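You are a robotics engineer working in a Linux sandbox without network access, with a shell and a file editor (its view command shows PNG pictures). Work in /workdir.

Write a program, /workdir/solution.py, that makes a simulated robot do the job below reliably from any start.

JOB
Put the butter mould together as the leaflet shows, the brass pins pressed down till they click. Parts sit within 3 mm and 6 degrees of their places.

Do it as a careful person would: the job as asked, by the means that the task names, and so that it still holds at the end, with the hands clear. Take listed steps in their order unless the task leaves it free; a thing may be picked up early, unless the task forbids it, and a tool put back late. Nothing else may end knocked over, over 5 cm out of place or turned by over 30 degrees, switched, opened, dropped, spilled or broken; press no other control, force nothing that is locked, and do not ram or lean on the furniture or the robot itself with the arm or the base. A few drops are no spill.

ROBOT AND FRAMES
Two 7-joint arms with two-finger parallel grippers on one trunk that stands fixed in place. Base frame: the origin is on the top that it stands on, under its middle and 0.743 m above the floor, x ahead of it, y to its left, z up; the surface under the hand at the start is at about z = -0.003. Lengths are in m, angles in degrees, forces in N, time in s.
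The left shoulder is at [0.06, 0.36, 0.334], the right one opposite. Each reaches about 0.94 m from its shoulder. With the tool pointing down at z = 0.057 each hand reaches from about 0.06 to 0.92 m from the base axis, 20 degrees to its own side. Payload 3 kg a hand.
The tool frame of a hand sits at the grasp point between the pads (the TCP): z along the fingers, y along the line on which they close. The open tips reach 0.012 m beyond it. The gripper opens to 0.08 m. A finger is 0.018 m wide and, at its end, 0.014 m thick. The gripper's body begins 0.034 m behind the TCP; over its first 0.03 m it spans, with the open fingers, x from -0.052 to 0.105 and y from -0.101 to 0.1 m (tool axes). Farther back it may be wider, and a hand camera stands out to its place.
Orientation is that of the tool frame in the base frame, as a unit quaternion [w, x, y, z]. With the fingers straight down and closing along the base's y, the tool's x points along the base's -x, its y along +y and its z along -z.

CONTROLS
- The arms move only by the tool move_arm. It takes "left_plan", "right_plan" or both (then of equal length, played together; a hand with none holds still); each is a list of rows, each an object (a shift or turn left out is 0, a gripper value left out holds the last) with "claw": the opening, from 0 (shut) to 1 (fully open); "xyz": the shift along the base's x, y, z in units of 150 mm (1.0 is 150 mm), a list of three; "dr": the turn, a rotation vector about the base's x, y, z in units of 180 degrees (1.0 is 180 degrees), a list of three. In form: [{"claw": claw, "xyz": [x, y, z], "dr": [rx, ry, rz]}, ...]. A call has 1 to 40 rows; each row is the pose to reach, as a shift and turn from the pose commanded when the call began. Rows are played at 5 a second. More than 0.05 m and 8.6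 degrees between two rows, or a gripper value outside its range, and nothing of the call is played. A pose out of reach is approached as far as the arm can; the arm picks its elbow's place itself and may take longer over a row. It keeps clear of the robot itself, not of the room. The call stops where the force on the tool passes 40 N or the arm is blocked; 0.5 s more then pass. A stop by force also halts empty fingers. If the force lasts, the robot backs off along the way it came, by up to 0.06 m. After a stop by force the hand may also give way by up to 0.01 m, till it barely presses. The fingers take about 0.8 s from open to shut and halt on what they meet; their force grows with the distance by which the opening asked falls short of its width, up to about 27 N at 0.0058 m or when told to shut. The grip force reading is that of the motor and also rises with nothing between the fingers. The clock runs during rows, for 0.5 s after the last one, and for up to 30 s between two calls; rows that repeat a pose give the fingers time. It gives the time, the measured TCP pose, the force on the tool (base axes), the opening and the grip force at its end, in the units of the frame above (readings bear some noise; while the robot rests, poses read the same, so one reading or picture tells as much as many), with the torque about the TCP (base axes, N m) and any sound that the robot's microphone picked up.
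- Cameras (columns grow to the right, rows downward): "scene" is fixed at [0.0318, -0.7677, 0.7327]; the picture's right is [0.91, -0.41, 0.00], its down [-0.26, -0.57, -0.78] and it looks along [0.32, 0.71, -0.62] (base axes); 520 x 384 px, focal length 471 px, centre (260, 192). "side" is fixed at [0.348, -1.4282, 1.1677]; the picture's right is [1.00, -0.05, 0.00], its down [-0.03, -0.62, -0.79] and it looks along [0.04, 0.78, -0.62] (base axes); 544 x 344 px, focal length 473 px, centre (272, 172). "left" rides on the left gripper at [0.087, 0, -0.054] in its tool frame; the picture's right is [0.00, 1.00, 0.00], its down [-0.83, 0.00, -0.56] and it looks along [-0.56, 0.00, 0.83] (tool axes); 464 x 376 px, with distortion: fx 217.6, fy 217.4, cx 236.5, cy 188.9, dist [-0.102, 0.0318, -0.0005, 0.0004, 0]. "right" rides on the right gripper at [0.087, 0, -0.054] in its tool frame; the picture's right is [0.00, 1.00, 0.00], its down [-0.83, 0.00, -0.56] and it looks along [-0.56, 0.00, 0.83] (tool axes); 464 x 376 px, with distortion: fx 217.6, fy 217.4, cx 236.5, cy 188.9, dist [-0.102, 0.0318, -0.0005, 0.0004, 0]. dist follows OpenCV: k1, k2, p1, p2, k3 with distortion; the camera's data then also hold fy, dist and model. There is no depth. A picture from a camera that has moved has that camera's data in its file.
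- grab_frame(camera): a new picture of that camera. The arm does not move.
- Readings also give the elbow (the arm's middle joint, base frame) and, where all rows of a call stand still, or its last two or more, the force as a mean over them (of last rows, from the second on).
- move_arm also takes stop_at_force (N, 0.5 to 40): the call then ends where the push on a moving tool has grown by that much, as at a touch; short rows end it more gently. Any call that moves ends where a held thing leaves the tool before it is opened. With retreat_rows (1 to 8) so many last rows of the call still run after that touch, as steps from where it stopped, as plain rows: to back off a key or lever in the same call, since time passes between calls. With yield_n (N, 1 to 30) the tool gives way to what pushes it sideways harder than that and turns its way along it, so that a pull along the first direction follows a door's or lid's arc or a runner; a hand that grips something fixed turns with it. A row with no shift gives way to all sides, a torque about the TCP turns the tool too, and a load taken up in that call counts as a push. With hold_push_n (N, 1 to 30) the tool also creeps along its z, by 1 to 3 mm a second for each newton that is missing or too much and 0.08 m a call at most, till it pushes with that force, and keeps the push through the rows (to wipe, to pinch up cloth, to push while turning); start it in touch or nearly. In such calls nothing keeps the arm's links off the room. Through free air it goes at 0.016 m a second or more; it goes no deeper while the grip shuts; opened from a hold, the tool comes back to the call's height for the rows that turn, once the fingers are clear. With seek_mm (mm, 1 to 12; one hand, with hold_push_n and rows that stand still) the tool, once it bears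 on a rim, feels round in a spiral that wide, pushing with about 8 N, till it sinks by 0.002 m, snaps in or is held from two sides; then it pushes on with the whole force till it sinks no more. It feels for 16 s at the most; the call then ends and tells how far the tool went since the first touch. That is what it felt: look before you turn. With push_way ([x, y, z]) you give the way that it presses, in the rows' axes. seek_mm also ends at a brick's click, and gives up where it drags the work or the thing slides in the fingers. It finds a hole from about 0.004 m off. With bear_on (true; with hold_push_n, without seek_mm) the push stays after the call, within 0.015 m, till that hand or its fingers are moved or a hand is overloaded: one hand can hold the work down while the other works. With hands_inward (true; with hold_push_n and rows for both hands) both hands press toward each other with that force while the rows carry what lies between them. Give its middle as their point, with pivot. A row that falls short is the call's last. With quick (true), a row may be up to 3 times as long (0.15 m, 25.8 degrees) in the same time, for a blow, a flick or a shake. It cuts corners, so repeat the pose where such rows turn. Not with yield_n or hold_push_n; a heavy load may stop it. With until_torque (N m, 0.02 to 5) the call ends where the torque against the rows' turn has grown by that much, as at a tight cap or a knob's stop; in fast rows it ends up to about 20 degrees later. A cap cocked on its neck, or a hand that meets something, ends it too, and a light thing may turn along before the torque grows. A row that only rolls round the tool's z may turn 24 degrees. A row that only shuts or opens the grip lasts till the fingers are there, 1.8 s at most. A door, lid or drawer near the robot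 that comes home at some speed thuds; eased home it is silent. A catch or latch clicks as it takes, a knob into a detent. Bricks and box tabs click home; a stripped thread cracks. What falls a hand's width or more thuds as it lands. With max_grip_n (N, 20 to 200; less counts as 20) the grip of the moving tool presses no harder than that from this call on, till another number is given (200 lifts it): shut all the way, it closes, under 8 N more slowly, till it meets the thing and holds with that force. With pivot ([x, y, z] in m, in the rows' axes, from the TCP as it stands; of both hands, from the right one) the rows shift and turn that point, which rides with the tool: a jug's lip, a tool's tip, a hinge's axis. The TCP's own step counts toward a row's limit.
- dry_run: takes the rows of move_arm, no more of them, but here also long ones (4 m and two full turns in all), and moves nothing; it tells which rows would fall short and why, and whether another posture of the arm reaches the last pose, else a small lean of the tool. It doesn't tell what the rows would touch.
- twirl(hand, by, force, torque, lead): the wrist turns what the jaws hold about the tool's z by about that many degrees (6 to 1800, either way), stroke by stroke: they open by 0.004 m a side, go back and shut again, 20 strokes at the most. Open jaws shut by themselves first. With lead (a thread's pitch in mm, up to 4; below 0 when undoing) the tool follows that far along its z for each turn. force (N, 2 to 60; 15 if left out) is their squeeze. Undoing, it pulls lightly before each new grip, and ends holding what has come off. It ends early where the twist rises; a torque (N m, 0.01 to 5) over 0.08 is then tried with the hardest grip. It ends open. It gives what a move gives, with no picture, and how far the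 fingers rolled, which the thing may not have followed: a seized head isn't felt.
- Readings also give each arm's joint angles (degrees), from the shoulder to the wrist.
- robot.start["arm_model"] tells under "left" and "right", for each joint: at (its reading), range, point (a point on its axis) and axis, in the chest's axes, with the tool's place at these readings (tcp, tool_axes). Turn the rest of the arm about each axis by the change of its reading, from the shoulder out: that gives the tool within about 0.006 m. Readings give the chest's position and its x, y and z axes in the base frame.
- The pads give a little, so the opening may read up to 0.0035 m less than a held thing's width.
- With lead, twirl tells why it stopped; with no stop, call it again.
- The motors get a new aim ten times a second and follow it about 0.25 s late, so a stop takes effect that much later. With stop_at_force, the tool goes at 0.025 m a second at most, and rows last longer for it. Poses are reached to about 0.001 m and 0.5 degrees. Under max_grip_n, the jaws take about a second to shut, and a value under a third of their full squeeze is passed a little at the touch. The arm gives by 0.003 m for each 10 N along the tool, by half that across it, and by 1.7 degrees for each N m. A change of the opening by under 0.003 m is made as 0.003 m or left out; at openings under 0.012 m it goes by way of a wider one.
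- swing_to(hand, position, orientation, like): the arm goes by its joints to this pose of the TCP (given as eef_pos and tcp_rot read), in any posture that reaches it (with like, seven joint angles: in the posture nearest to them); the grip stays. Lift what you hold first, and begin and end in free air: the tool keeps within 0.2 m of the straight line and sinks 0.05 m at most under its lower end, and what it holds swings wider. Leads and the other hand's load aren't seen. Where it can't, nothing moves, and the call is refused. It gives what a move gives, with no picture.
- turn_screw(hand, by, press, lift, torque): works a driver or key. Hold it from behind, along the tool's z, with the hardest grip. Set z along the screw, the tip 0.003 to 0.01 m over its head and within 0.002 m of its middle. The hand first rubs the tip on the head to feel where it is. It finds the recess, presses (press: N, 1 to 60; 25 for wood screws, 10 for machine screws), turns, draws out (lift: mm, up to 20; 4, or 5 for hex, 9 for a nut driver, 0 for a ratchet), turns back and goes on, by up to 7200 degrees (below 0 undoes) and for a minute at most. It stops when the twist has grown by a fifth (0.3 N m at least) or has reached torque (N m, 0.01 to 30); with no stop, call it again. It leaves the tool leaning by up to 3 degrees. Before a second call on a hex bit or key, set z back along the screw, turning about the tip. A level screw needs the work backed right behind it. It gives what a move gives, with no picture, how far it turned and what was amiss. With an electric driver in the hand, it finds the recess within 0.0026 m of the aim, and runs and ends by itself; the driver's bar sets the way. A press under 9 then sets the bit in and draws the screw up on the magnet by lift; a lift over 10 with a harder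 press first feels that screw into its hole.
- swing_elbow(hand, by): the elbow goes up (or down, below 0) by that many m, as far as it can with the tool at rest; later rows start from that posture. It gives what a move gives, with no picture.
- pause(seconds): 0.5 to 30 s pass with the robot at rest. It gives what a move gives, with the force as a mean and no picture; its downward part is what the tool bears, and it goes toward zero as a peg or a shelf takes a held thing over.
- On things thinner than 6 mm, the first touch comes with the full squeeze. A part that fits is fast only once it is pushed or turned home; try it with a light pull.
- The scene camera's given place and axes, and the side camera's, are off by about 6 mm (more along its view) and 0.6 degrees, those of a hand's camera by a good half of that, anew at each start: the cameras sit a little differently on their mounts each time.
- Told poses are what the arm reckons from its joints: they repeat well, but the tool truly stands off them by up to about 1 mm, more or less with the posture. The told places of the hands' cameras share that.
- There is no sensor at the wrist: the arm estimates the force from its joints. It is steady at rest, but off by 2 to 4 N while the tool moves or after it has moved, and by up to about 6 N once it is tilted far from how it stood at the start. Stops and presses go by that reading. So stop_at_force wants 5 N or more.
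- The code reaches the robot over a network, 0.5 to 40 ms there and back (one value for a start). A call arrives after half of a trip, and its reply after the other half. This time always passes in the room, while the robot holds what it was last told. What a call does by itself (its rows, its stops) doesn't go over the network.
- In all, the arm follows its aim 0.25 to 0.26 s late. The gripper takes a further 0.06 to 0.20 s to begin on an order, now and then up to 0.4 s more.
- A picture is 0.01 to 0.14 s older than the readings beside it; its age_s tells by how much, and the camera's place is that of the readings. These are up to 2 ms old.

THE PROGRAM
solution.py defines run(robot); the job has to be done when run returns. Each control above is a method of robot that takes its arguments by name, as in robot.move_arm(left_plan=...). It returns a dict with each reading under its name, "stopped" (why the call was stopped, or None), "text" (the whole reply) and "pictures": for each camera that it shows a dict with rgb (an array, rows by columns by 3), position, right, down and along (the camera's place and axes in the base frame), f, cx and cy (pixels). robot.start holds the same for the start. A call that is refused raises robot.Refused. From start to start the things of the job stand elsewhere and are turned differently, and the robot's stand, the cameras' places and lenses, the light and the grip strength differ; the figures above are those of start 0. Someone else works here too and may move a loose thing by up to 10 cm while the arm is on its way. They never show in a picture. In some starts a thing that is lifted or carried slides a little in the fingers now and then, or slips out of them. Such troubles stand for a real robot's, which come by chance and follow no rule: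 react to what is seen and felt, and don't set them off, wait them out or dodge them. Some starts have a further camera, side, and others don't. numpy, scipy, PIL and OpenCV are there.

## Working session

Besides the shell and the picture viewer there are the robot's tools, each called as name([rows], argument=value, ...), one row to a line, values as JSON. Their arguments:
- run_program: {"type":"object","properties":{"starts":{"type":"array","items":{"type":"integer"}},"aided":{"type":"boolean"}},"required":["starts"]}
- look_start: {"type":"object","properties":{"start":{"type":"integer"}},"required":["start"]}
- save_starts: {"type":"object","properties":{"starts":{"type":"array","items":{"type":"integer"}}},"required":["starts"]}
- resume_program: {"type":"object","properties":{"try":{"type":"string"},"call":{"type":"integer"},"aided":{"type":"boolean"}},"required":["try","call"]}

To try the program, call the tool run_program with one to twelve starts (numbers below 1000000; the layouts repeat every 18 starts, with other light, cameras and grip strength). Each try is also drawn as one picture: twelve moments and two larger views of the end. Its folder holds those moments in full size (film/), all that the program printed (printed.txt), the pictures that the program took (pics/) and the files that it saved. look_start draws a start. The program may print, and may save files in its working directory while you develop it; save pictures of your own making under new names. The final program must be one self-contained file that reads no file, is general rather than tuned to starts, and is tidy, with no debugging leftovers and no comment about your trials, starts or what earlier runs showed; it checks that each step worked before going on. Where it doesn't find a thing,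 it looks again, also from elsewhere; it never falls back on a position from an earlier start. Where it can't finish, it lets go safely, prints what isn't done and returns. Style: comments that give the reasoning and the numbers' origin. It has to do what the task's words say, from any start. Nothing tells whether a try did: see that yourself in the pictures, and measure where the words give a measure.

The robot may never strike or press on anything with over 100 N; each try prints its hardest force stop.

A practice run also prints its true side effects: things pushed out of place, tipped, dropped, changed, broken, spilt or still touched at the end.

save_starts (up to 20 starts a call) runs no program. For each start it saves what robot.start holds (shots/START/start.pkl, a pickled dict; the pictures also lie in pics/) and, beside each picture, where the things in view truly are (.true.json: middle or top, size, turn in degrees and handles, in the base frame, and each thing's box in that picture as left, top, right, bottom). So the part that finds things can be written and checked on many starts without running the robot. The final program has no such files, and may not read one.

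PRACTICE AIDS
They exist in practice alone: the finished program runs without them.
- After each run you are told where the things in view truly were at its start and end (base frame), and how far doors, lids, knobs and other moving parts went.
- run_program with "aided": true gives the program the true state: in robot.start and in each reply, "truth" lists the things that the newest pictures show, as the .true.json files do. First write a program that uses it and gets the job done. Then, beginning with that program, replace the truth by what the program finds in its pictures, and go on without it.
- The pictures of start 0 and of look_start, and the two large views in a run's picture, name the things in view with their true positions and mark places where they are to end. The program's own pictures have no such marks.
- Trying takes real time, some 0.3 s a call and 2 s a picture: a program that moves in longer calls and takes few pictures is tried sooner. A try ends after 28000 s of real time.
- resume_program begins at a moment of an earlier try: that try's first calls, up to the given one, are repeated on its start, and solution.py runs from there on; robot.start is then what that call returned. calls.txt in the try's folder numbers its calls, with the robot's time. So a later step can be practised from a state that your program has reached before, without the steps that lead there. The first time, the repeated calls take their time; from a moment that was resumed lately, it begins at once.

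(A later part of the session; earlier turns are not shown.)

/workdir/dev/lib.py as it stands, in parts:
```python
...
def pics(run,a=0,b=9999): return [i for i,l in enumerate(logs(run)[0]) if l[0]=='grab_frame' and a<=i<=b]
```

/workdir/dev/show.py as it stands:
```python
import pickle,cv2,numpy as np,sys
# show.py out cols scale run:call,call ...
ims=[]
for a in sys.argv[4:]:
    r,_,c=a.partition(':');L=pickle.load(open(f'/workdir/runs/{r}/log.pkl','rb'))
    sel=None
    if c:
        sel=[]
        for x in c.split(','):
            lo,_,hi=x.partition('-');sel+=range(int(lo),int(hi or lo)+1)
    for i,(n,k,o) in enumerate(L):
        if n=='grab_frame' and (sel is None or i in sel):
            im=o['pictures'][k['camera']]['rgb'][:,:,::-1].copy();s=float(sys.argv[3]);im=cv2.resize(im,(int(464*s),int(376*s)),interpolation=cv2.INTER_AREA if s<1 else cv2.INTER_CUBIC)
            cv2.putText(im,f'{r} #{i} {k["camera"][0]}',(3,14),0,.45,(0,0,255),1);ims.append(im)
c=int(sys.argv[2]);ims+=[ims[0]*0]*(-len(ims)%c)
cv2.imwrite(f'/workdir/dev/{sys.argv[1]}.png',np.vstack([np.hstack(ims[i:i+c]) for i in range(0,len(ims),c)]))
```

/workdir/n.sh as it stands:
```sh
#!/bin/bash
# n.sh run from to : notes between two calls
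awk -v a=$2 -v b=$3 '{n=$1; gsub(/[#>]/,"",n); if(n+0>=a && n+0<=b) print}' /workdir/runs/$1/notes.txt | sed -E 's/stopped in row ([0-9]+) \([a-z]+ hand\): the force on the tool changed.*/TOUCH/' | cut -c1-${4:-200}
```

run_program(starts=[0,13,25,1], aided=true)

```text
start 0: the program ran to its end; ended at 546 s after 376 calls; force stops 0; side effects: none; picture: runs/019_start0/film.png
truly, at the start (base frame, m): butter mould base middle [0.228, -0.105, 0.008], turned -169.0 degrees; carved print block middle [0.417, -0.021, 0.007], turned -76.0 degrees; grooved side middle [0.235, 0.138, 0.037], turned 13.0 degrees; end piece middle [0.383, 0.354, 0.041], turned -104.0 degrees; wooden yoke middle [0.429, -0.15, 0.015], turned 63.0 degrees; grooved side middle [0.25, 0.073, 0.037], turned 13.0 degrees; end piece middle [0.369, 0.3, 0.041], turned -104.0 degrees; wooden yoke middle [0.634, -0.38, 0.015], turned -104.0 degrees; butter presser middle [0.363, -0.344, 0.037], turned -67.0 degrees; brass pin middle [0.47, 0.332, 0.055], turned -104.0 degrees; brass pin middle [0.456, 0.278, 0.055], turned -104.0 degrees; leaflet middle [0.649, 0.018, 0.129], turned -82.0 degrees; short drainer middle [0.415, 0.317, 0.012], turned -104.0 degrees; long drainer middle [0.242, 0.105, 0.007], turned -77.0 degrees
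truly, at the end (base frame, m): butter mould base middle [0.228, -0.105, 0.008], turned -169.0 degrees; carved print block middle [0.229, -0.105, 0.024], turned 12.0 degrees; grooved side middle [0.222, -0.073, 0.043], turned -169.0 degrees; end piece middle [0.287, -0.094, 0.047], turned 11.0 degrees; wooden yoke middle [0.305, -0.091, 0.073], turned -168.0 degrees; grooved side middle [0.235, -0.137, 0.043], turned 11.0 degrees; end piece middle [0.169, -0.117, 0.047], turned -169.0 degrees; wooden yoke middle [0.152, -0.121, 0.073], turned -169.0 degrees; butter presser middle [0.229, -0.106, 0.075], turned 11.0 degrees; brass pin middle [0.152, -0.121, 0.058], turned -49.0 degrees; brass pin middle [0.305, -0.09, 0.058], turned 101.0 degrees
The butter mould is put together.
cpu 73 calls 377 pics 63

start 13: the program ran to its end; ended at 654 s after 473 calls; force stops 0; side effects: none; picture: runs/019_start13/film.png
truly, at the start (base frame, m): butter mould base middle [0.264, 0.163, 0.004], turned -4.0 degrees; carved print block middle [0.396, -0.07, 0.003], turned 108.0 degrees; grooved side middle [0.476, 0.336, 0.033], turned -19.0 degrees; end piece middle [0.362, 0.512, 0.037], turned -105.0 degrees; wooden yoke middle [0.183, 0.012, 0.011], turned 94.0 degrees; grooved side middle [0.454, 0.274, 0.033], turned -19.0 degrees; end piece middle [0.347, 0.458, 0.037], turned -105.0 degrees; wooden yoke middle [0.315, -0.27, 0.011], turned 124.0 degrees; butter presser middle [0.483, 0.077, 0.033], turned 87.0 degrees; brass pin middle [0.449, 0.489, 0.051], turned -105.0 degrees; brass pin middle [0.434, 0.435, 0.051], turned -105.0 degrees; short drainer middle [0.393, 0.475, 0.008], turned -105.0 degrees; leaflet middle [0.672,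 0.08, 0.125], turned -99.0 degrees; long drainer middle [0.465, 0.305, 0.003], turned -109.0 degrees
truly, at the end (base frame, m): butter mould base middle [0.264, 0.163, 0.004], turned -3.0 degrees; carved print block middle [0.263, 0.163, 0.02], turned -3.0 degrees; grooved side middle [0.261, 0.131, 0.039], turned -3.0 degrees; end piece middle [0.324, 0.16, 0.043], turned 177.0 degrees; wooden yoke middle [0.343, 0.159, 0.069], turned -3.0 degrees; grooved side middle [0.265, 0.197, 0.039], turned 177.0 degrees; end piece middle [0.203, 0.167, 0.043], turned 177.0 degrees; wooden yoke middle [0.185, 0.168, 0.069], turned 177.0 degrees; butter presser middle [0.263, 0.163, 0.071], turned -3.0 degrees; brass pin middle [0.342, 0.159, 0.054], turned -63.0 degrees; brass pin middle [0.186, 0.168, 0.053], turned 36.0 degrees
Setback: the print block slipped out of the fingers.
Setback: the print block slipped out of the fingers.
Setback: the right arm cannot reach down.
The butter mould is put together.
cpu 82 calls 474 pics 78

start 25: the program ran to its end; ended at 692 s after 480 calls; force stops 0; side effects: none; picture: runs/019_start25/film.png
truly, at the start (base frame, m): butter mould base middle [0.273, -0.286, 0.003], turned 45.0 degrees; carved print block middle [0.497, -0.186, 0.003], turned -116.0 degrees; grooved side middle [0.123, -0.072, 0.032], turned 49.0 degrees; end piece middle [0.062, 0.126, 0.036], turned -24.0 degrees; wooden yoke middle [0.706, -0.274, 0.01], turned -116.0 degrees; grooved side middle [0.173, -0.115, 0.032], turned 49.0 degrees; end piece middle [0.113, 0.103, 0.036], turned -24.0 degrees; wooden yoke middle [0.618, -0.533, 0.01], turned -23.0 degrees; butter presser middle [0.407, -0.408, 0.032], turned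 -45.0 degrees; brass pin middle [0.099, 0.208, 0.051], turned -24.0 degrees; brass pin middle [0.15, 0.185, 0.051], turned -24.0 degrees; leaflet middle [0.574, 0.015, 0.125], turned -53.0 degrees
truly, at the end (base frame, m): butter mould base middle [0.308, -0.264, 0.003], turned 69.0 degrees; carved print block middle [0.309, -0.264, 0.019], turned -111.0 degrees; grooved side middle [0.278, -0.252, 0.038], turned -111.0 degrees; end piece middle [0.288, -0.321, 0.042], turned -111.0 degrees; wooden yoke middle [0.282, -0.338, 0.068], turned -111.0 degrees; grooved side middle [0.34, -0.275, 0.038], turned 70.0 degrees; end piece middle [0.33, -0.206, 0.042], turned -110.0 degrees; wooden yoke middle [0.337, -0.19, 0.068], turned -111.0 degrees; butter presser middle [0.309, -0.264, 0.07], turned -111.0 degrees; brass pin middle [0.282, -0.337, 0.053], turned 48.0 degrees; brass pin middle [0.337, -0.19, 0.053], turned 64.0 degrees
Setback: things near the print block have been moved.
The butter mould is put together.
cpu 85 calls 481 pics 72

start 1: the program ran to its end; ended at 946 s after 539 calls; force stops 0; side effects: none; picture: runs/019_start1/film.png
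truly, at the start (base frame, m): butter mould base middle [0.272, -0.162, 0.009], turned 34.0 degrees; carved print block middle [0.485, -0.529, 0.009], turned -115.0 degrees; grooved side middle [0.242, 0.054, 0.038], turned 32.0 degrees; end piece middle [0.184, 0.24, 0.042], turned -69.0 degrees; wooden yoke middle [0.489, -0.399, 0.016], turned -17.0 degrees; grooved side middle [0.277, -0.002, 0.038], turned 32.0 degrees; end piece middle [0.204, 0.188, 0.042], turned -69.0 degrees; wooden yoke middle [0.444, -0.118, 0.016], turned 27.0 degrees; butter presser middle [0.447, -0.267, 0.038], turned 57.0 degrees; brass pin middle [0.268, 0.272, 0.057], turned -69.0 degrees; brass pin middle [0.288, 0.22, 0.057], turned -69.0 degrees; leaflet middle [0.582, -0.016, 0.131], turned -58.0 degrees; long drainer middle [0.26, 0.026, 0.008], turned -58.0 degrees; short drainer middle [0.231, 0.228, 0.013], turned -69.0 degrees
truly, at the end (base frame, m): butter mould base middle [0.272, -0.163, 0.009], turned 34.0 degrees; carved print block middle [0.272, -0.163, 0.025], turned -146.0 degrees; grooved side middle [0.253, -0.135, 0.044], turned -147.0 degrees; end piece middle [0.221, -0.196, 0.048], turned -147.0 degrees; wooden yoke middle [0.337, -0.12, 0.074], turned -147.0 degrees; grooved side middle [0.29, -0.19, 0.044], turned 33.0 degrees; end piece middle [0.322, -0.13, 0.048], turned 34.0 degrees; wooden yoke middle [0.207, -0.205, 0.074], turned -147.0 degrees; butter presser middle [0.446, -0.269, 0.038], turned 57.0 degrees; brass pin middle [0.531, -0.253, 0.005], turned 30.0 degrees; brass pin middle [0.315, 0.221, 0.057], turned -91.0 degrees
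Setback: the brass pin slipped out of the fingers.
Setback: no way was found to bring the brass pin to its seat.
Setback: no way was found to bring the brass pin to its seat.
Setback: no way was found to bring the brass pin to its seat.
Setback: no way was found to bring the brass pin to its seat.
Setback: no way was found to bring the brass pin to its seat.
Giving up: no way was found to bring the brass pin to its seat.
Not done: brass pin, presser.
cpu 191 calls 540 pics 84
```

```bash
cd /workdir && grep -v '^  #' runs/019_start1/notes.txt | tail -32 | cut -c1-220; grep -h -E 'aim|held|seat |slid|knocked' runs/019_start0/notes.txt | cut -c1-150
```

```text
406> track <base off[-0.8 4.9 0 0.1 -0 -2.9] err[-0 0 1.1 -0.4 0]> 0.73 462
410> held <yoke off[0.2 -0.1 0.3 0.3 -0.3 0] err[0.3 0.5 0.1 0.5 0]> 0.90 0.90 0.37
410> track <base off[-0.8 5 0 0.2 0.1 -2.9] err[-0 0.1 1.1 -0.4 0]> 0.73 482
413> short -0.64 1 <yoke off[0.2 -0.1 0.3 0.3 -0.3 0] err[-0.2 -0.2 0.4 0.5 0]>
417> track <base off[-0.8 5 0 0.2 0 -3] err[-0.1 0.1 1.1 -0.5 0]> 0.77 714
417> seat <yoke off[0 -0.3 -0 0 0 -0.2] err[0.3 -0.3 1.1 0.4 0]> 0.90 133
418> plan right <brass off[-0.1 -0.1 0.1 -0 -0 -0] err[0 -0.1 0.4 13.4 86]> 2.00 Nudge [0.021 -0.077 0] False -1.00
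438> stays <brass off[0 0 0 0 0 0] err[-11 52.1 1.3 -6.5 86]> 0.00
438> locate <brass off[0 0 0 0 0 0] err[-0.3 1 1.5 -1.5 86]> 0.80 [0.29 0.33 0.42 0.8]
439> plan right <brass off[0 0 0 0 0 0] err[-0.3 1 1.5 -1.5 86]> 3.56 Nudge [0.04 -0.069 0] False -0.97
455> stays <brass off[10.7 -4.7 0 -0 -0 -9.9] err[-9.6 19.6 1.5 5.6 86]> 0.27
455> locate <brass off[0 0 0 0 0 0] err[-0.7 0.1 1.6 -1.1 86]> 0.77 [0.33 0.38 0.5 0.77]
456> plan left <brass off[0 0 0 0 0 0] err[-0.7 0.1 1.6 -1.1 86]> 3.74 Nudge [0.04 -0.069 0] False -0.97
472> stays <brass off[5.1 -2.6 -0 0 -0 -3.8] err[-16 31 1.5 -4.8 86]> 0.34
472> locate <brass off[0 0 0 0 0 0] err[0 -0.1 1.4 -1 86]> 0.72 [0.2 0.21 0.36 0.72]
473> plan right <brass off[0 0 0 0 0 0] err[0 -0.1 1.4 -1 86]> 3.68 Nudge [0.04 -0.069 0] False -0.97
489> stays <brass off[0.9 -2.3 0 -0 -0 -0.3] err[-13.3 24.3 1.4 -2.3 86]> 0.33
489> locate <brass off[0 0 0 0 0 0] err[-0.4 0.4 1.5 -1.2 86]> 0.73 [0.03 0.06 0.36 0.73]
490> plan left <brass off[0 0 0 0 0 0] err[-0.4 0.4 1.5 -1.2 86]> 3.72 Nudge [0.04 -0.069 0] False -0.97
506> stays <brass off[1.4 -2.6 0.1 -0 -0 -1.3] err[0.1 0.4 1.6 -2.5 86]> 0.80
507> plan left <brass off[0 0 0 0 0 0] err[0.1 0.4 1.6 -2.5 86]> 2.00 Nudge [0.04 -0.069 0] False -1.00
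524> stays <brass off[2.6 0.8 0 -0 -0 -2.6] err[-15.2 25.3 1.6 -5.1 86]> 0.33
524> locate <brass off[0 0 0 0 0 0] err[-0.1 -0.4 1.3 -2 86]> 0.72 [0.37 0.4 0.68 0.72]
525> plan right <brass off[0 0 0 0 0 0] err[-0.1 -0.4 1.3 -2 86]> 3.48 Nudge [0.04 -0.069 0] False -0.97
537> stays <brass off[3.1 1.2 -0 0 -0 -3.4] err[-16.8 29.9 1.3 -5.3 86]> 0.31
537> locate <brass off[0 0 0 0 0 0] err[0.1 0.3 1.3 -1.9 86]> 0.70 [0.29 0.35 0.65 0.7]
538> SETBACK no way was found to bring the brass pin to its seat
538> SETBACK no way was found to bring the brass pin to its seat
538> SETBACK no way was found to bring the brass pin to its seat
538> SETBACK no way was found to bring the brass pin to its seat
538> SETBACK no way was found to bring the brass pin to its seat
538> SETBACK no way was found to bring the brass pin to its seat
42> plan left <print off[-4.4 5 0.1 0 -0 30.6] err[-0.2 0.3 0.6 0.1 0]> 0.00 Carry 0.05 -1.00 -1.00 seat [0 0 0.017] [0 0 1]
47> aim <print off[-4.6 4.9 0.3 -0 -0 30.8] err[-0.3 0.1 0.8 0.3 0]> 0.95 136
51> aim <print off[-4.7 5 0.3 -0 0 30.7] err[-0.4 0.2 0.8 0.2 0]> 0.96 182
60> held <print off[0.2 -0.1 0.4 0 -0.1 0] err[0.9 0.1 0.3 -0.1 0]> 0.84 0.84 0.41
64> held <print off[-0.2 0 -0.1 0.1 0 0] err[0.1 -0.1 0.1 0.4 0]> 0.94 0.94 -0.14
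71> seat <print off[0.2 -0.2 -0 -0 0 0] err[0.7 -0 0.1 0.1 0]> 0.86 176
72> plan left <grooved off[-0.1 -0.2 0 -0 -0 -0.1] err[-0 0.2 -0.4 -0.5 0]> 0.71 Carry 0.01 -1.00 -1.00 seat [0 -0.033 0.014] [0 0 1]
76> aim <grooved off[-0.2 0 0 0 -0 0.1] err[-0 0.8 -0.5 -0.4 0]> 0.89 139
80> aim <grooved off[0 -0.1 0 0 -0 0] err[-0.2 0.3 -0.6 -0.5 0]> 0.88 178
89> held <grooved off[-0.2 -0.2 -0.3 0 0.1 -0] err[-0 -0.1 -0.3 0.2 0]> 0.69 0.70 -0.19
93> held <grooved off[-0.3 0.1 -0.2 -0 0.2 -0] err[-0.1 0.1 -0.9 0.2 0]> 0.76 0.75 -0.03
102> seat <grooved off[0.5 -0 -0 -0 -0 -0] err[0.8 0.2 -0.3 0.2 0]> 0.58 177
103> plan right <grooved off[-0.1 -0.1 0 -0 -0 0] err[0.4 -0.1 -0.6 -0.4 0]> 1.10 Carry 0.01 -1.00 -1.00 seat [0 0.033 0.014] [0 0 1]
109> aim <grooved off[-0.1 -0.1 0 -0 0 0] err[1 -0.8 -0.5 -0.5 0]> 0.89 146
113> aim <grooved off[-0.2 0 0 -0 -0 -0] err[0.7 -0.9 -0.8 -0.5 0]> 0.87 184
122> held <grooved off[0.3 0.2 0.2 -0 -0.2 0.1] err[1 -0.4 -0.9 0.5 0]> 0.72 0.69 0.06
126> held <grooved off[-0.4 -0 0.1 0.2 0 -0] err[0.8 -0.1 -0.2 -0 0]> 0.67 0.66 0.07
135> seat <grooved off[-0.5 -0.2 -0 0 -0 -0.2] err[1.3 -0.2 -0.6 0.1 0]> 0.67 181
136> plan right <end off[0.2 -0.1 0 -0 0 0.1] err[-0 -0.6 -0.1 0.1 0]> 0.53 Carry 0.01 -1.00 -1.00 seat [0.06 0 0.022] [0 0 1]
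140> aim <end off[0.1 -0 -0 0 0 -0.2] err[1.1 -0.5 -0.2 -0.3 0]> 0.83 55
144> aim <end off[-0.1 0.1 0 -0 0 -0.1] err[1.1 -0.2 0.1 -0.1 0]> 0.84 75
153> held <end off[0 -0.1 0.4 0.1 0.4 0.1] err[-0.3 0.1 0.2 0.2 0]> 0.71 0.75 0.27
157> held <end off[0.1 0.1 0.2 0.1 0.7 -0] err[0.3 0.3 0 0.1 0]> 0.73 0.74 0.02
164> seat <end off[-0.2 0.1 0 -0 -0 0.2] err[0.6 -0.4 -0 0.4 0]> 0.82 51
165> plan left <end off[0 -0.1 -0 0 0 -0] err[1.3 -0.6 0 -0.1 0]> 0.76 Carry 0.01 -0.97 -0.97 seat [-0.06 0 0.022] [0 0 1]
170> aim <end off[0 -0.1 -0 0 0 -0.2] err[0 -0.6 -0.2 -0.2 0]> 0.82 48
174> aim <end off[-0 0.2 0 -0 0 -0.1] err[0.5 -0.5 -0.5 -0.1 0]> 0.75 69
183> held <end off[-0 0.1 0.4 0.1 0.9 -0] err[0.5 -0.5 -0.1 0.3 0]> 0.68 0.67 0.11
187> held <end off[-0.1 -0 0.4 0.1 0.7 0] err[-0 0.2 0.3 0.3 0]> 0.76 0.74 0.15
194> seat <end off[0.1 0.4 0 -0 0 -0.1] err[0.2 0 0.1 0.1 0]> 0.86 55
195> plan left <yoke off[0.7 -0 -0.2 -0 -0 1.4] err[-0 -0.3 -0.4 -0.1 0]> 0.01 Carry 0.02 -1.00 -1.00 seat [0.078 0 0.058] [0 0 1]
199> aim <yoke off[0.2 0.5 0.1 0 0 1.4] err[-0.5 0.2 -0.1 -0.1 0]> 0.95 102
203> aim <yoke off[0.3 0.6 0.1 -0 -0 1.4] err[-0.5 0.3 -0.2 -0.1 0]> 0.93 137
212> held <yoke off[0 0.1 -0 0.1 -0.1 -0.2] err[0.4 -0.2 0.1 -0.2 0]> 0.87 0.85 -0.00
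216> held <yoke off[0.1 -0.1 -0.2 -0.2 0 -0.1] err[0.2 -0.7 -0.5 -0.3 0]> 0.88 0.88 -0.16
223> seat <yoke off[0 -0.4 -0 0 -0 0.4] err[-0.1 -0 -0.4 -0.2 0]> 0.93 131
224> plan right <yoke off[3.7 0.6 -0 -0 -0 -3.5] err[-0.3 0.1 -0.3 0 0]> 2.35 Carry 0.02 -0.89 -0.89 seat [-0.078 0 0.058] [0 0 1]
229> aim <yoke off[4.4 0.3 0.2 -0 -0 -3.3] err[0.5 -0.1 -0.1 0.2 0]> 0.95 106
233> aim <yoke off[4.8 -0.1 0.1 -0.1 -0.1 -3.3] err[0.8 -0.4 -0.2 0.2 0]> 0.97 148
243> held <yoke off[1.2 0.1 -6.5 0.2 -0.1 -0.1] err[0.1 -1.1 -0.4 0.1 0]> 0.64 0.64 -6.49
247> held <yoke off[0.5 0.1 0.2 0.2 -0.3 0] err[0.2 -0.6 0.4 -0.5 0]> 0.82 0.82 0.21
254> seat <yoke off[0.1 0 -0 -0 -0 -0] err[0.7 -0.1 -0.2 0.1 0]> 0.91 140
255> plan left <brass off[0 0.2 0 -0 -0 -0] err[0.8 -0.4 0.4 -0.1 0]> 0.01 Carry 0.02 -1.00 -1.00 seat [0.078 0 0.008] [0 0 1]
261> aim <brass off[-0.1 -0.3 0 0 0 -0] err[-0.6 0.1 0.3 -0.1 0]> 0.69 36
265> aim <brass off[-0.1 -0.1 -0 0 0 0] err[-0.6 0.2 0.3 -0.1 0]> 0.73 56
274> held <brass off[0.4 0 -0.3 0.1 -0.9 0] err[2.3 0.3 -0.7 0.3 0]> 0.82 0.80 -0.01
278> held <brass off[0.2 -0.1 -0.2 0 -3.3 -0] err[4.6 1.1 -0.3 0.2 0]> 0.84 0.82 0.15
300> plan left <brass off[-0 0.2 0 -0 -0 0] err[-0.7 0.5 0.3 -0 0]> 0.77 Carry 0.02 -1.00 -1.00 seat [-0.078 0 0.008] [0 0 1]
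304> aim <brass off[0.1 0 -0 0 0 0] err[-0.1 0.4 0.5 -0.1 0]> 0.73 35
308> aim <brass off[-0.3 0.3 -0 0 -0 -0] err[0.3 0.7 0.2 -0.1 0]> 0.74 57
317> held <brass off[0.3 -0.3 -0.2 -0.1 -0.2 0] err[-0.2 1.6 -0.8 0.5 0]> 0.82 0.83 0.21
321> held <brass off[0.5 -0 -0.6 0 -2.1 0] err[-0.3 3.1 -0.9 0.1 0]> 0.83 0.79 -0.38
344> plan left <presser off[-0.4 2.2 0.3 -0 0 33] err[-0.5 0.6 -0 -0.5 0]> 0.14 Carry 0.03 -1.00 -1.00 seat [0 0 0.038] [0 0 1]
349> aim <presser off[-0.4 1.8 0 -0 0 32.9] err[-0.4 0.2 -0.3 -0.6 0]> 0.83 117
353> aim <presser off[-0.2 1.7 0.4 -0 0 33] err[-0.2 0.1 0.1 -0.5 0]> 0.87 168
363> held <presser off[-0.1 -0.1 0.3 -0.3 -0.1 0.1] err[-0.2 -0.3 1.1 0.1 1]> 0.79 0.78 0.31
367> held <presser off[-0.4 0.4 -0.1 0.2 0 0.1] err[0.6 0.5 0.3 -0.3 0]> 0.79 0.79 -0.10
374> seat <presser off[0.3 -0.2 0 0 0 0] err[0.5 0.4 -0.5 0.3 0]> 0.60 111
```

View /workdir/runs/019_start1/film.png

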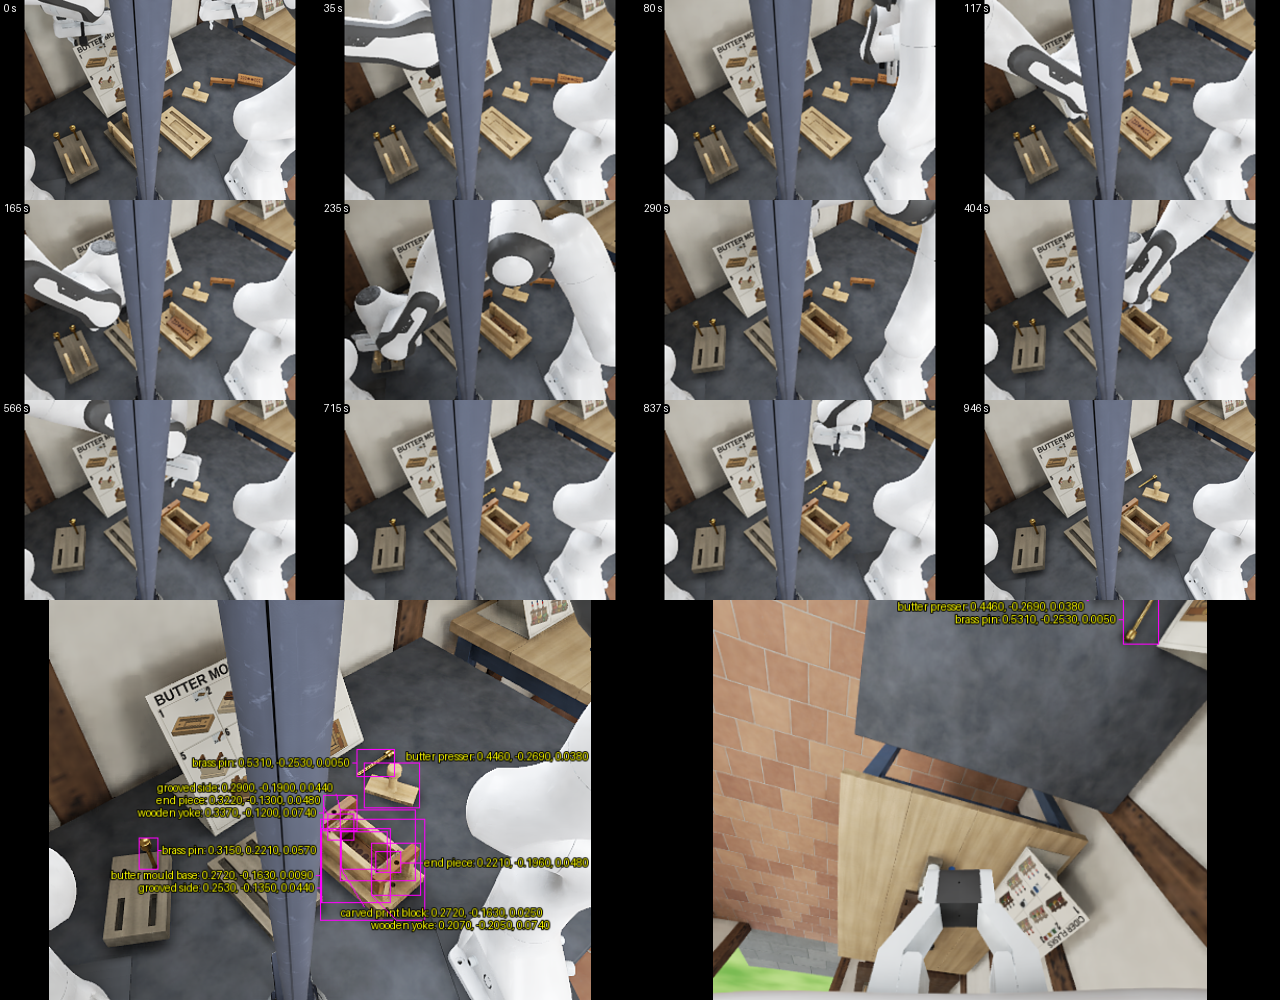

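```bash
cd /workdir && grep -v '^  #' runs/019_start1/notes.txt | grep -E 'plan|SETB|locate|stays|knock' | head -30 | cut -c1-200; ./n.sh 019_start1 418 460 170; grep -E 'short|press' runs/019_start{0,13,25}/notes.txt | grep -E 'brass|press ' | cut -c1-200
```

```text
45> plan right <print off[1.6 6.9 0.2 0 0 -25.9] err[-0.6 0.2 1 -0.4 0]> 1.95 Carry 0.05 -0.97 -0.97 seat [0 0 0.017] [0 0 1]
74> plan left <grooved off[-0 -0 0 -0 0 0] err[0 -0.3 0.8 -0 0]> 0.00 Carry 0.01 -1.00 -1.00 seat [0 -0.033 0.014] [0 0 1]
108> plan left <grooved off[-0.3 0.1 0 0 -0 -0.1] err[0.1 0.1 0.6 -0.1 0]> 0.38 Carry 0.01 -1.00 -1.00 seat [0 0.033 0.014] [0 0 1]
139> plan right <end off[-0.1 0.1 0 -0 -0 -0.1] err[-0.4 -0.8 1.3 0.1 0]> 0.16 Drag 0.01 -1.00 -1.00 TABLE [0.157 0.348 0] [-0 0 1]
160> plan right <end off[-0.3 0.4 0 -0 -0 -0.1] err[-0.5 -0.1 0.5 2 0]> 0.58 Carry 0.01 -1.00 -1.00 seat [0.06 0 0.022] [0 0 1]
189> plan right <end off[-0.5 0.1 0 -0 -0 -0.1] err[0.5 0.5 0.4 -0.1 0]> 7.55 Carry 0.01 -0.97 -0.97 TABLE [-0.09 -0.24 0] [0 0 1]
218> plan left <end off[0 0 0 0 0 0] err[-0.4 0.4 1.1 0.5 0]> 0.00 Carry 0.01 -1.00 -1.00 seat [-0.06 0 0.022] [0 0 1]
264> plan right <yoke off[1.5 -13.5 -0.2 0 -0 30.3] err[-0 0.2 0.9 -0.2 0]> 0.03 Carry 0.02 -1.00 -1.00 seat [0.078 0 0.058] [0 0 1]
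297> plan left <yoke off[4.9 1.3 -0.1 0 -0 2.7] err[-0.3 -0.1 0.9 0.2 0]> 2.58 Carry 0.02 -0.97 -0.97 seat [-0.078 0 0.058] [0 0 1]
329> plan right <brass off[-0.2 0.2 0 -0 -0 0] err[0.1 -0.5 0.4 0.1 0]> 0.02 Carry 0.02 -1.00 -1.00 seat [0.078 0 0.008] [0 0 1]
349> SETBACK the right arm did not get through
360> stays <brass off[0 -0 0 0 0 -0] err[0.4 57.9 0 0.1 0]> 0.00
360> locate <brass off[0 0 0 0 0 0] err[0 0.1 0.3 13.5 86]> 0.76 [0.31 0.36 0.74 0.76]
360> knocked <yoke off[0.3 -0.2 0 0 -0 0.1] err[8.7 5.5 0.8 0.7 0]> 0.21 273
369> stays <yoke off[1.2 -0.1 0 0 0 0] err[9.9 6 1.3 0.7 0]> 0.10
369> locate <yoke off[0 0 0 0 0 0] err[129 63.5 -56.9 38.9 0]> 0.15 [0 0.1 0.14 0.15]
389> stays <yoke off[0.8 -0.3 -0 0 -0 -0.1] err[9.2 5.7 1.1 0.6 0]> 0.16
389> locate <yoke off[0 0 0 0 0 0] err[-0.1 -0.5 1.2 0.4 0]> 0.79 [0.49 0.79 0.79 0.79]
389> plan left <yoke off[0 0 0 0 0 0] err[-0.1 -0.5 1.2 0.4 0]> 0.01 Carry 0.02 -1.00 -1.00 seat [0.078 0 0.058] [0 0 1]
418> plan right <brass off[-0.1 -0.1 0.1 -0 -0 -0] err[0 -0.1 0.4 13.4 86]> 2.00 Nudge [0.021 -0.077 0] False -1.00
438> stays <brass off[0 0 0 0 0 0] err[-11 52.1 1.3 -6.5 86]> 0.00
438> locate <brass off[0 0 0 0 0 0] err[-0.3 1 1.5 -1.5 86]> 0.80 [0.29 0.33 0.42 0.8]
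439> plan right <brass off[0 0 0 0 0 0] err[-0.3 1 1.5 -1.5 86]> 3.56 Nudge [0.04 -0.069 0] False -0.97
455> stays <brass off[10.7 -4.7 0 -0 -0 -9.9] err[-9.6 19.6 1.5 5.6 86]> 0.27
455> locate <brass off[0 0 0 0 0 0] err[-0.7 0.1 1.6 -1.1 86]> 0.77 [0.33 0.38 0.5 0.77]
456> plan left <brass off[0 0 0 0 0 0] err[-0.7 0.1 1.6 -1.1 86]> 3.74 Nudge [0.04 -0.069 0] False -0.97
472> stays <brass off[5.1 -2.6 -0 0 -0 -3.8] err[-16 31 1.5 -4.8 86]> 0.34
472> locate <brass off[0 0 0 0 0 0] err[0 -0.1 1.4 -1 86]> 0.72 [0.2 0.21 0.36 0.72]
473> plan right <brass off[0 0 0 0 0 0] err[0 -0.1 1.4 -1 86]> 3.68 Nudge [0.04 -0.069 0] False -0.97
489> stays <brass off[0.9 -2.3 0 -0 -0 -0.3] err[-13.3 24.3 1.4 -2.3 86]> 0.33
  #418 move l 644.00 [337 -119.6 199] [59 11 1 126 -0 43 -176] [-0.1 -0.3 -0.9] 33.20   
418> plan right <brass off[-0.1 -0.1 0.1 -0 -0 -0] err[0 -0.1 0.4 13.4 86]> 2.00 Nudge [0.021 -0.077 0] False -1.00
  #419 swin l 647.50 [393.9 -44.8 551.8] [52 -4 -2 91 -1 93 -133] [-0.3 -0.9 -0.3] 33.20   
  #420 swin l 649.40 [229.5 213.2 807.9] [43 -20 -1 57 -1 143 -90] [0.1 -0.3 -1.1] 33.20   
  #421 swin l 652.20 [342.1 462.6 750.4] [-20 -22 -0 74 0 128 0] [0.4 -2 -1.6] 33.20   
  #422 swin r 654.80 [589.1 -365.6 340.5] [-1 -3 1 121 -0 62 -3] [1 -0.8 0.9] 0.00   
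  #423 swin r 656.70 [452.7 -45.9 140] [37 11 1 137 -0 32 -6] [0.5 -1 1.8] 0.00   
  #425 move r 658.20 [452.8 -45.1 140.1] [38 11 1 137 -0 32 -6] [0.8 -0.8 1.9] 0.00   
  #426 move r 665.00 [453.2 -45.7 19.7] [38 29 0 134 -2 17 -5] [1.5 -0.6 0.9] 0.00   
  #427 move r 669.70 [474.3 -122.6 19.3] [29 27 1 139 -2 14 -13] [1.6 -0.1 1] 0.00   
  #428 move r 671.60 [474.1 -122.9 139.7] [28 8 2 142 -1 30 -14] [1.1 -1 0.5] 0.00   
  #429 swin r 674.60 [404.2 -649.8 550.1] [-38 -18 -2 106 -0 92 0] [-0.5 -0.9 -0.4] 0.00   
  #430 swin l 676.90 [342.1 257.1 750.6] [20 -22 0 74 0 128 0] [-0.2 -0.2 -0.6] 33.20   
  #431 swin l 679.20 [475.7 -120.3 177.2] [58 30 -9 99 -0 60 -30] [0 -0.6 0.8] 33.20   
  #434 swin l 683.20 [343 261.9 749.9] [18 -22 0 75 0 127 -0] [0.4 -0.2 0.1] 33.20   
  #435 swin l 685.00 [341.7 462.5 750] [-20 -22 0 74 0 128 0] [0.6 -0.6 0.3] 33.20   
  #436 swin r 688.00 [494.1 -175.8 177.4] [26 2 -1 142 -17 37 -78] [-0.5 -0.3 0.5] 0.00   OFF [39 2 -14 142 -16 37 -79]
438> stays <brass off[0 0 0 0 0 0] err[-11 52.1 1.3 -6.5 86]> 0.00
438> locate <brass off[0 0 0 0 0 0] err[-0.3 1 1.5 -1.5 86]> 0.80 [0.29 0.33 0.42 0.8]
  #439 move r 691.70 [493.3 -175.9 199.4] [26 -1 -0 142 -16 40 -79] [1.6 -0.5 -0.7] 0.00   
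439> plan right <brass off[0 0 0 0 0 0] err[-0.3 1 1.5 -1.5 86]> 3.56 Nudge [0.04 -0.069 0] False -0.97
  #440 swin r 695.50 [443.2 -83.5 141.6] [52 5 -16 152 -2 9 -172] [0.4 -0.7 0.6] 0.00   
  #442 move r 696.20 [443.3 -83.7 141.5] [52 5 -16 152 -2 9 -172] [0.4 -0.7 0.6] 0.00   
  #443 move r 702.90 [443.7 -83.8 21.6] [40 28 -2 147 9 -8 -180] [1.5 -0.5 -0.1] 0.00   
  #444 move r 707.60 [483.5 -152.7 20.7] [24 28 2 147 -0 -9 -184] [-0.4 -0.3 -0.6] 0.00   
  #445 move r 709.60 [483.3 -153.2 140.7] [18 5 8 152 1 9 -185] [1.1 -1.4 0.3] 0.00   
  #446 swin r 714.90 [404 -649.4 550.1] [-36 -18 -3 106 -1 92 1] [0.1 0.1 1] 0.00   
  #447 swin l 717.10 [343.6 261.3 749.6] [19 -22 0 74 -0 128 -0] [0.2 -1.5 -0.8] 33.20   
  #448 swin l 719.70 [502 -171.3 176.6] [57 40 -8 82 -0 67 -30] [-0.1 -1.1 0.7] 33.20   
  #451 swin l 723.80 [344.1 263.6 750.1] [19 -22 0 75 0 127 0] [0.5 -2.3 -0.9] 33.20   
  #452 swin l 725.80 [341.3 462.8 750] [-20 -22 0 75 0 127 -0] [0.3 -1 0.2] 33.20   
  #453 swin r 728.40 [515.2 -227.1 177.8] [15 2 4 142 -17 37 -78] [0.6 -1.3 1.7] 0.00   OFF [28 2 -10 142 -16 37 -79]
455> stays <brass off[10.7 -4.7 0 -0 -0 -9.9] err[-9.6 19.6 1.5 5.6 86]> 0.27
455> locate <brass off[0 0 0 0 0 0] err[-0.7 0.1 1.6 -1.1 86]> 0.77 [0.33 0.38 0.5 0.77]
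  #456 move r 732.00 [515.9 -227.7 198.6] [15 -0 4 141 -16 40 -79] [0.1 0.7 -0.3] 0.00   
456> plan left <brass off[0 0 0 0 0 0] err[-0.7 0.1 1.6 -1.1 86]> 3.74 Nudge [0.04 -0.069 0] False -0.97
  #457 swin r 735.60 [404.3 -649.8 549.9] [-38 -18 -2 106 -0 92 0] [0.3 0.2 0.7] 0.00   
  #458 swin l 738.50 [358.3 102.4 609.4] [39 -24 2 102 0 102 10] [-0.1 -0.7 -1.5] 33.20   
  #459 swin l 741.10 [431.3 -75.9 141.5] [60 21 -7 121 -17 41 -69] [-0.7 -1 -0.5] 33.20   
runs/019_start0/notes.txt:42> calibrated [0 -0 -3.27 0 -0 0] [1.92 0.56 -4.54 0.43 -0.19 -0.1] [1.68 -2.54 1.94 0.16 0.19 0.08] <base off[-2.4 1.2 -0.2 -0 0 -2.4] err[0.2 0.1 -0.5 0.1 0]> <long off[-0
runs/019_start0/notes.txt:281> short 5.83 1 <brass off[0.1 -0.1 0.1 -0 -0.1 0] err[1.3 0.8 -0 0.7 1]>
runs/019_start0/notes.txt:297> press left True 1.67 [-0 0 -0.118 0 0 1.047]
runs/019_start0/notes.txt:324> short 4.74 1 <brass off[0.1 -0 -0.4 0 0 0] err[0.3 0.6 -0.6 0.1 1]>
runs/019_start0/notes.txt:341> press left True 1.81 [-0 -0 -0.118 -0 -0 -2.356]
runs/019_start13/notes.txt:42> calibrated [-0 -0 -7 0 -0 -0] [-1.53 0.14 -1.73 0 0.21 -0.31] [0.08 -4.17 2.14 0.06 0 -0.15] <base off[-2.4 -1.3 -0.1 -0 0 0.4] err[-0.6 0.4 -0.1 0.4 0]> <long off[1.1 -
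runs/019_start13/notes.txt:329> short 7.06 1 <brass off[0.1 -0 0.1 -0 -0.1 0] err[-0.3 -0.1 0.2 -0.1 0]>
runs/019_start13/notes.txt:346> press left True 0.40 [-0 -0 -0.118 -0 0 -1.047]
runs/019_start13/notes.txt:397> short 85.27 1 <brass off[0.1 -0 0 0.1 -0.1 -0] err[-2.6 -0.6 -0.1 -8.1 0]>
runs/019_start13/notes.txt:403> short 85.25 2 <brass off[0.1 -0.2 -0.1 -0 -0.1 -0] err[-2.7 -0.4 -0.1 -8.7 0]>
runs/019_start13/notes.txt:409> short 85.16 3 <brass off[0 0.3 -0.1 0.2 -0 0] err[-2 -1.1 -0.3 -8.6 1]>
runs/019_start13/notes.txt:415> short 6.09 4 <brass off[0.1 -0.1 0.3 -0.1 -0 -0] err[-2.2 -0.9 -0.3 -9.2 0]>
runs/019_start13/notes.txt:434> press right True 0.35 [-0 -0 -0.118 -0 -0 -3.142]
runs/019_start25/notes.txt:46> calibrated [-0 0 -5.75 0 0 0] [-3.37 0.67 4.21 0.29 -0.01 0.17] [3.96 -0.03 -0.51 -0.15 0.18 0.34] <base off[0.8 7.8 -0.1 0 0 -2.6] err[0.2 -0.6 2.1 0.4 0]> <long off[2.
runs/019_start25/notes.txt:350> short 5.34 1 <brass off[0.1 0 -0.6 0.1 -0.1 -0] err[1.1 1.3 0.7 5.3 2]>
runs/019_start25/notes.txt:367> press left True -0.14 [-0 -0 -0.118 -0 -0 -2.88]
runs/019_start25/notes.txt:398> short 5.70 1 <brass off[0.1 -0 0.4 0 -0.2 -0] err[1.5 -0.1 1.4 -8.8 1]>
runs/019_start25/notes.txt:420> press left True -1.96 [-0 0 -0.118 0 0 1.047]
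```

```bash
cd /workdir && ./n.sh 019_start1 329 362 230; ./n.sh 019_start13 384 416 170 | grep -v '^  #.*dry'; cd dev; python show.py a 3 0.8 019_start1:$(python -c "
from lib import *
print(','.join(map(str,pics('019_start1',349,369))))")
```

```text
  #329 move l 465.50 [188.8 -178.2 199.6] [116 10 -39 136 1 24 21] [-1 0.8 -2.4] 33.20   
329> plan right <brass off[-0.2 0.2 0 -0 -0 0] err[0.1 -0.5 0.4 0.1 0]> 0.02 Carry 0.02 -1.00 -1.00 seat [0.078 0 0.008] [0 0 1]
  #330 swin l 477.00 [522.2 76.3 492.4] [50 -7 -18 104 1 78 10] [0.9 -0.1 -1.4] 33.20   
  #331 swin l 478.20 [357.8 13.4 574] [48 -16 1 100 0 95 26] [-0.1 0.3 -2.4] 33.20   
  #332 swin l 480.60 [354.6 412.3 750.8] [-10 -22 -0 74 0 128 -0] [0.4 -1.2 -1.2] 33.20   
  #333 swin r 484.00 [437.8 -571.9 555.3] [-27 -20 -2 107 -1 93 21] [-1 -0.4 0.7] 33.20   
  #334 swin r 486.10 [446.3 -206.6 559.7] [21 -23 1 109 0 94 40] [0.6 0.2 1.4] 33.20   
  #335 swin r 488.30 [315.3 277.6 224.7] [68 30 1 92 -1 58 99] [0.5 -0.7 1.5] 33.20   
  #336 move r 489.50 [315.4 277.4 224.6] [68 30 1 92 -1 58 99] [1 -1.5 1.1] 36.20   
338> track <short off[-1.3 2.2 -0.2 -0 -0 2.2] err[-0.6 -0.2 0.2 -0.1 0]> 0.62 199
338> aim <brass off[-0.7 0.1 -0 -0 -0 -0] err[0.2 -0.5 -0.1 -0.2 0]> 0.67 36
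  #340 move r 492.90 [316.4 277.4 153.8] [67 36 1 94 -1 51 100] [-0.8 -0.8 0.8] 36.20   
342> track <short off[-1.4 2.2 0.2 0.1 -0.1 2.1] err[-0.6 -0.3 0.5 -0.1 0]> 0.77 263
342> aim <brass off[-0.2 0.1 -0 -0 -0 -0] err[-0 -0.6 0.3 -0 0]> 0.79 57
  #344 move r 495.10 [316.7 277.4 134.5] [67 38 1 94 -1 49 100] [0.7 -0.2 1] 36.20   
  #345 move r 497.00 [315.9 278 104.4] [67 40 1 94 -1 46 100] [0.6 -1.5 2.1] 36.20   
  #346 move r 497.90 [315.9 278 104.3] [67 40 1 94 -1 46 100] [0.6 -1.6 2.2] 19.20   
  #347 move r 499.80 [315.4 277.4 134.4] [67 37 1 94 -1 49 100] [0.2 -0.5 -0.9] 19.20   
  #348 move r 501.80 [315.9 277.2 224.1] [67 30 1 92 -1 58 100] [0.3 -1.4 -0.2] 19.20   
  #349 swin r 505.90 [358.2 -59.5 243.2] [47 -14 -2 148 -1 46 -53] [-0.3 0.1 1] 0.00 stopped (right hand): the held thing left the tool; the commanded pose is now the measured one heard: thud | stopped (right hand): the held thing
349> SETBACK the right arm did not get through
  #350 swin r 509.20 [404.5 -649.8 549.6] [-38 -18 -2 106 -0 92 0] [0.8 -0.7 0.4] 0.00   
  #351 swin l 511.90 [357 13.1 573.4] [46 -8 4 90 -1 108 -6] [-0.3 -1 -0.2] 33.20   
  #352 swin l 514.10 [355.1 -30.1 169.3] [88 10 -33 133 1 48 -31] [0.8 -2.3 1] 33.20   
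  #355 swin l 518.40 [289.4 178.5 668.1] [39 -28 2 94 -4 123 -31] [1.2 -1.2 -0.9] 33.20   
  #356 swin l 520.70 [341.3 462.7 749.6] [-20 -22 0 75 0 127 0] [0.5 -1.2 -0.2] 33.20   
  #357 swin r 522.40 [547.5 -364.9 349.7] [-9 -11 11 128 -8 63 -40] [0.3 -0.8 1.6] 0.00   
  #358 swin r 524.10 [378.4 -80.4 169] [15 -4 28 151 -14 33 -80] [0.9 -0.2 -0.4] 0.00   
360> stays <brass off[0 -0 0 0 0 -0] err[0.4 57.9 0 0.1 0]> 0.00
360> locate <brass off[0 0 0 0 0 0] err[0 0.1 0.3 13.5 86]> 0.76 [0.31 0.36 0.74 0.76]
360> knocked <yoke off[0.3 -0.2 0 0 -0 0.1] err[8.7 5.5 0.8 0.7 0]> 0.21 273
  #361 move r 527.70 [378.4 -80.9 199.6] [22 -9 22 151 -11 38 -83] [0.8 -0.1 0.1] 0.00   
  #362 swin r 531.30 [306.8 -125.8 250.4] [52 -26 -11 156 0 58 31] [0.1 -0.2 0.4] 0.00   
  #384 move r 536.10 [185 166.4 223.1] [43 27 40 103 -18 85 -176] [1.1 -1 0.3] 19.10   
386> held <brass off[-0.2 -0.1 -0.6 0.4 -5.3 0] err[-1 -5.8 0.8 -8.4 0]> 0.90 0.84 -0.89
386> track <base off[-2.3 -0.6 0.9 0 -0.3 1.2] err[-0.5 1 0.9 0.2 0]> 0.82 433
387> SETBACK the right arm cannot reach down
387> plan right <brass off[-0 0 -0.9 0.2 -0 0] err[-0.8 -1.4 0.4 -8.4 0]> 0.32 Carry 0.02 -0.89 -0.89 seat [-0.078 0 0.008] [0 0 1]
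  #388 swin r 543.90 [184.5 167.9 225.8] [84 17 -14 111 23 74 -148] [-0.2 -2.3 -1.5] 19.10   
390> held <brass off[0.1 -0.1 -0 0.1 -3.3 0] err[-4.9 -2.3 0.7 -8.7 0]> 0.79 0.72 -0.68
390> track <base off[-3.4 -1.2 -0.2 0.1 -0 1.2] err[-1.6 0.6 -0.2 0.2 0]> 0.83 281
  #392 move r 547.40 [184.9 166.6 196.6] [83 20 -13 112 23 71 -150] [-0.1 -1.7 -0.3] 19.10   
394> held <brass off[0.2 -0.1 -0.1 0.1 -0.6 -0] err[-2.4 -0.5 -0.9 -8.7 0]> 0.83 0.87 0.01
394> track <base off[-3.3 -1.2 -0.1 0.1 -0 1.2] err[-1.5 0.7 -0.1 0.2 0]> 0.83 335
  #396 move r 549.80 [184 167.2 197.6] [83 20 -13 112 24 71 -149] [0.1 -2 -0.5] 19.10   
  #397 move r 551.50 [185.2 168.4 190.5] [82 20 -12 112 24 70 -149] [-0.1 -2.6 0.3] 19.10 TOUCH
397> short 85.27 1 <brass off[0.1 -0 0 0.1 -0.1 -0] err[-2.6 -0.6 -0.1 -8.1 0]>
  #398 move r 552.20 [184.4 167.6 197.3] [82 20 -12 112 23 71 -149] [0.2 -3.4 -1.6] 19.10   
400> held <brass off[0.3 -0.3 0.1 0.2 -4.1 0] err[-6.2 -2.9 0 -8.2 0]> 0.84 0.77 -0.07
400> track <base off[-3.3 -1 -0.1 0.1 -0 1.2] err[-1.4 0.8 -0.1 0.2 0]> 0.84 334
  #402 move r 554.70 [185 167 197.2] [82 20 -12 112 23 71 -149] [0.4 -2.9 -0.7] 19.10   
  #403 move r 556.40 [185.4 167.5 190.6] [82 20 -12 112 23 70 -150] [0.4 -3.1 0.6] 19.10 TOUCH
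403> short 85.25 2 <brass off[0.1 -0.2 -0.1 -0 -0.1 -0] err[-2.7 -0.4 -0.1 -8.7 0]>
  #404 move r 557.10 [184.9 167.3 197.7] [82 20 -12 112 23 71 -149] [-0.9 -2.7 -1.4] 19.10   
406> held <brass off[0.1 0.3 -0.2 0.2 -0.3 0] err[-2.3 -1.1 -0.4 -8.7 0]> 0.85 0.83 -0.10
406> track <base off[-3 -1.2 -0.2 0.1 -0 1.2] err[-1.2 0.6 -0.2 0.2 0]> 0.83 337
  #408 move r 559.50 [185.8 167.7 197.2] [82 19 -12 112 23 70 -150] [-1.3 -2 -1.1] 18.80   
  #409 move r 561.20 [186 168.5 190.5] [82 20 -11 112 23 70 -150] [-0.1 -2.2 0.3] 18.80 TOUCH
409> short 85.16 3 <brass off[0 0.3 -0.1 0.2 -0 0] err[-2 -1.1 -0.3 -8.6 1]>
  #410 move r 562.00 [185.8 167.9 197.6] [81 19 -11 112 23 70 -150] [0.1 -2 -1] 18.80   
412> held <brass off[0.3 -0 0.3 -0.1 -0.4 0] err[-2.8 -1 -0.1 -8.7 1]> 0.85 0.83 0.27
412> track <base off[-3.3 -1.2 -0.2 0.1 -0 1.2] err[-1.5 0.7 -0.2 0.2 0]> 0.83 339
  #414 move r 564.40 [183 167.1 196.6] [82 20 -11 112 23 71 -149] [-0.7 -2.3 0.1] 18.80   
  #415 move r 572.60 [184.2 166 111.2] [81 28 -10 113 27 62 -153] [1.1 -3.2 -3.3] 19.10 TOUCH
415> short 6.09 4 <brass off[0.1 -0.1 0.3 -0.1 -0 -0] err[-2.2 -0.9 -0.3 -9.2 0]>
  #416 move r 574.00 [184.2 166.2 111.2] [81 28 -10 113 27 62 -153] [0.6 -2.9 1.7] 35.10   
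```

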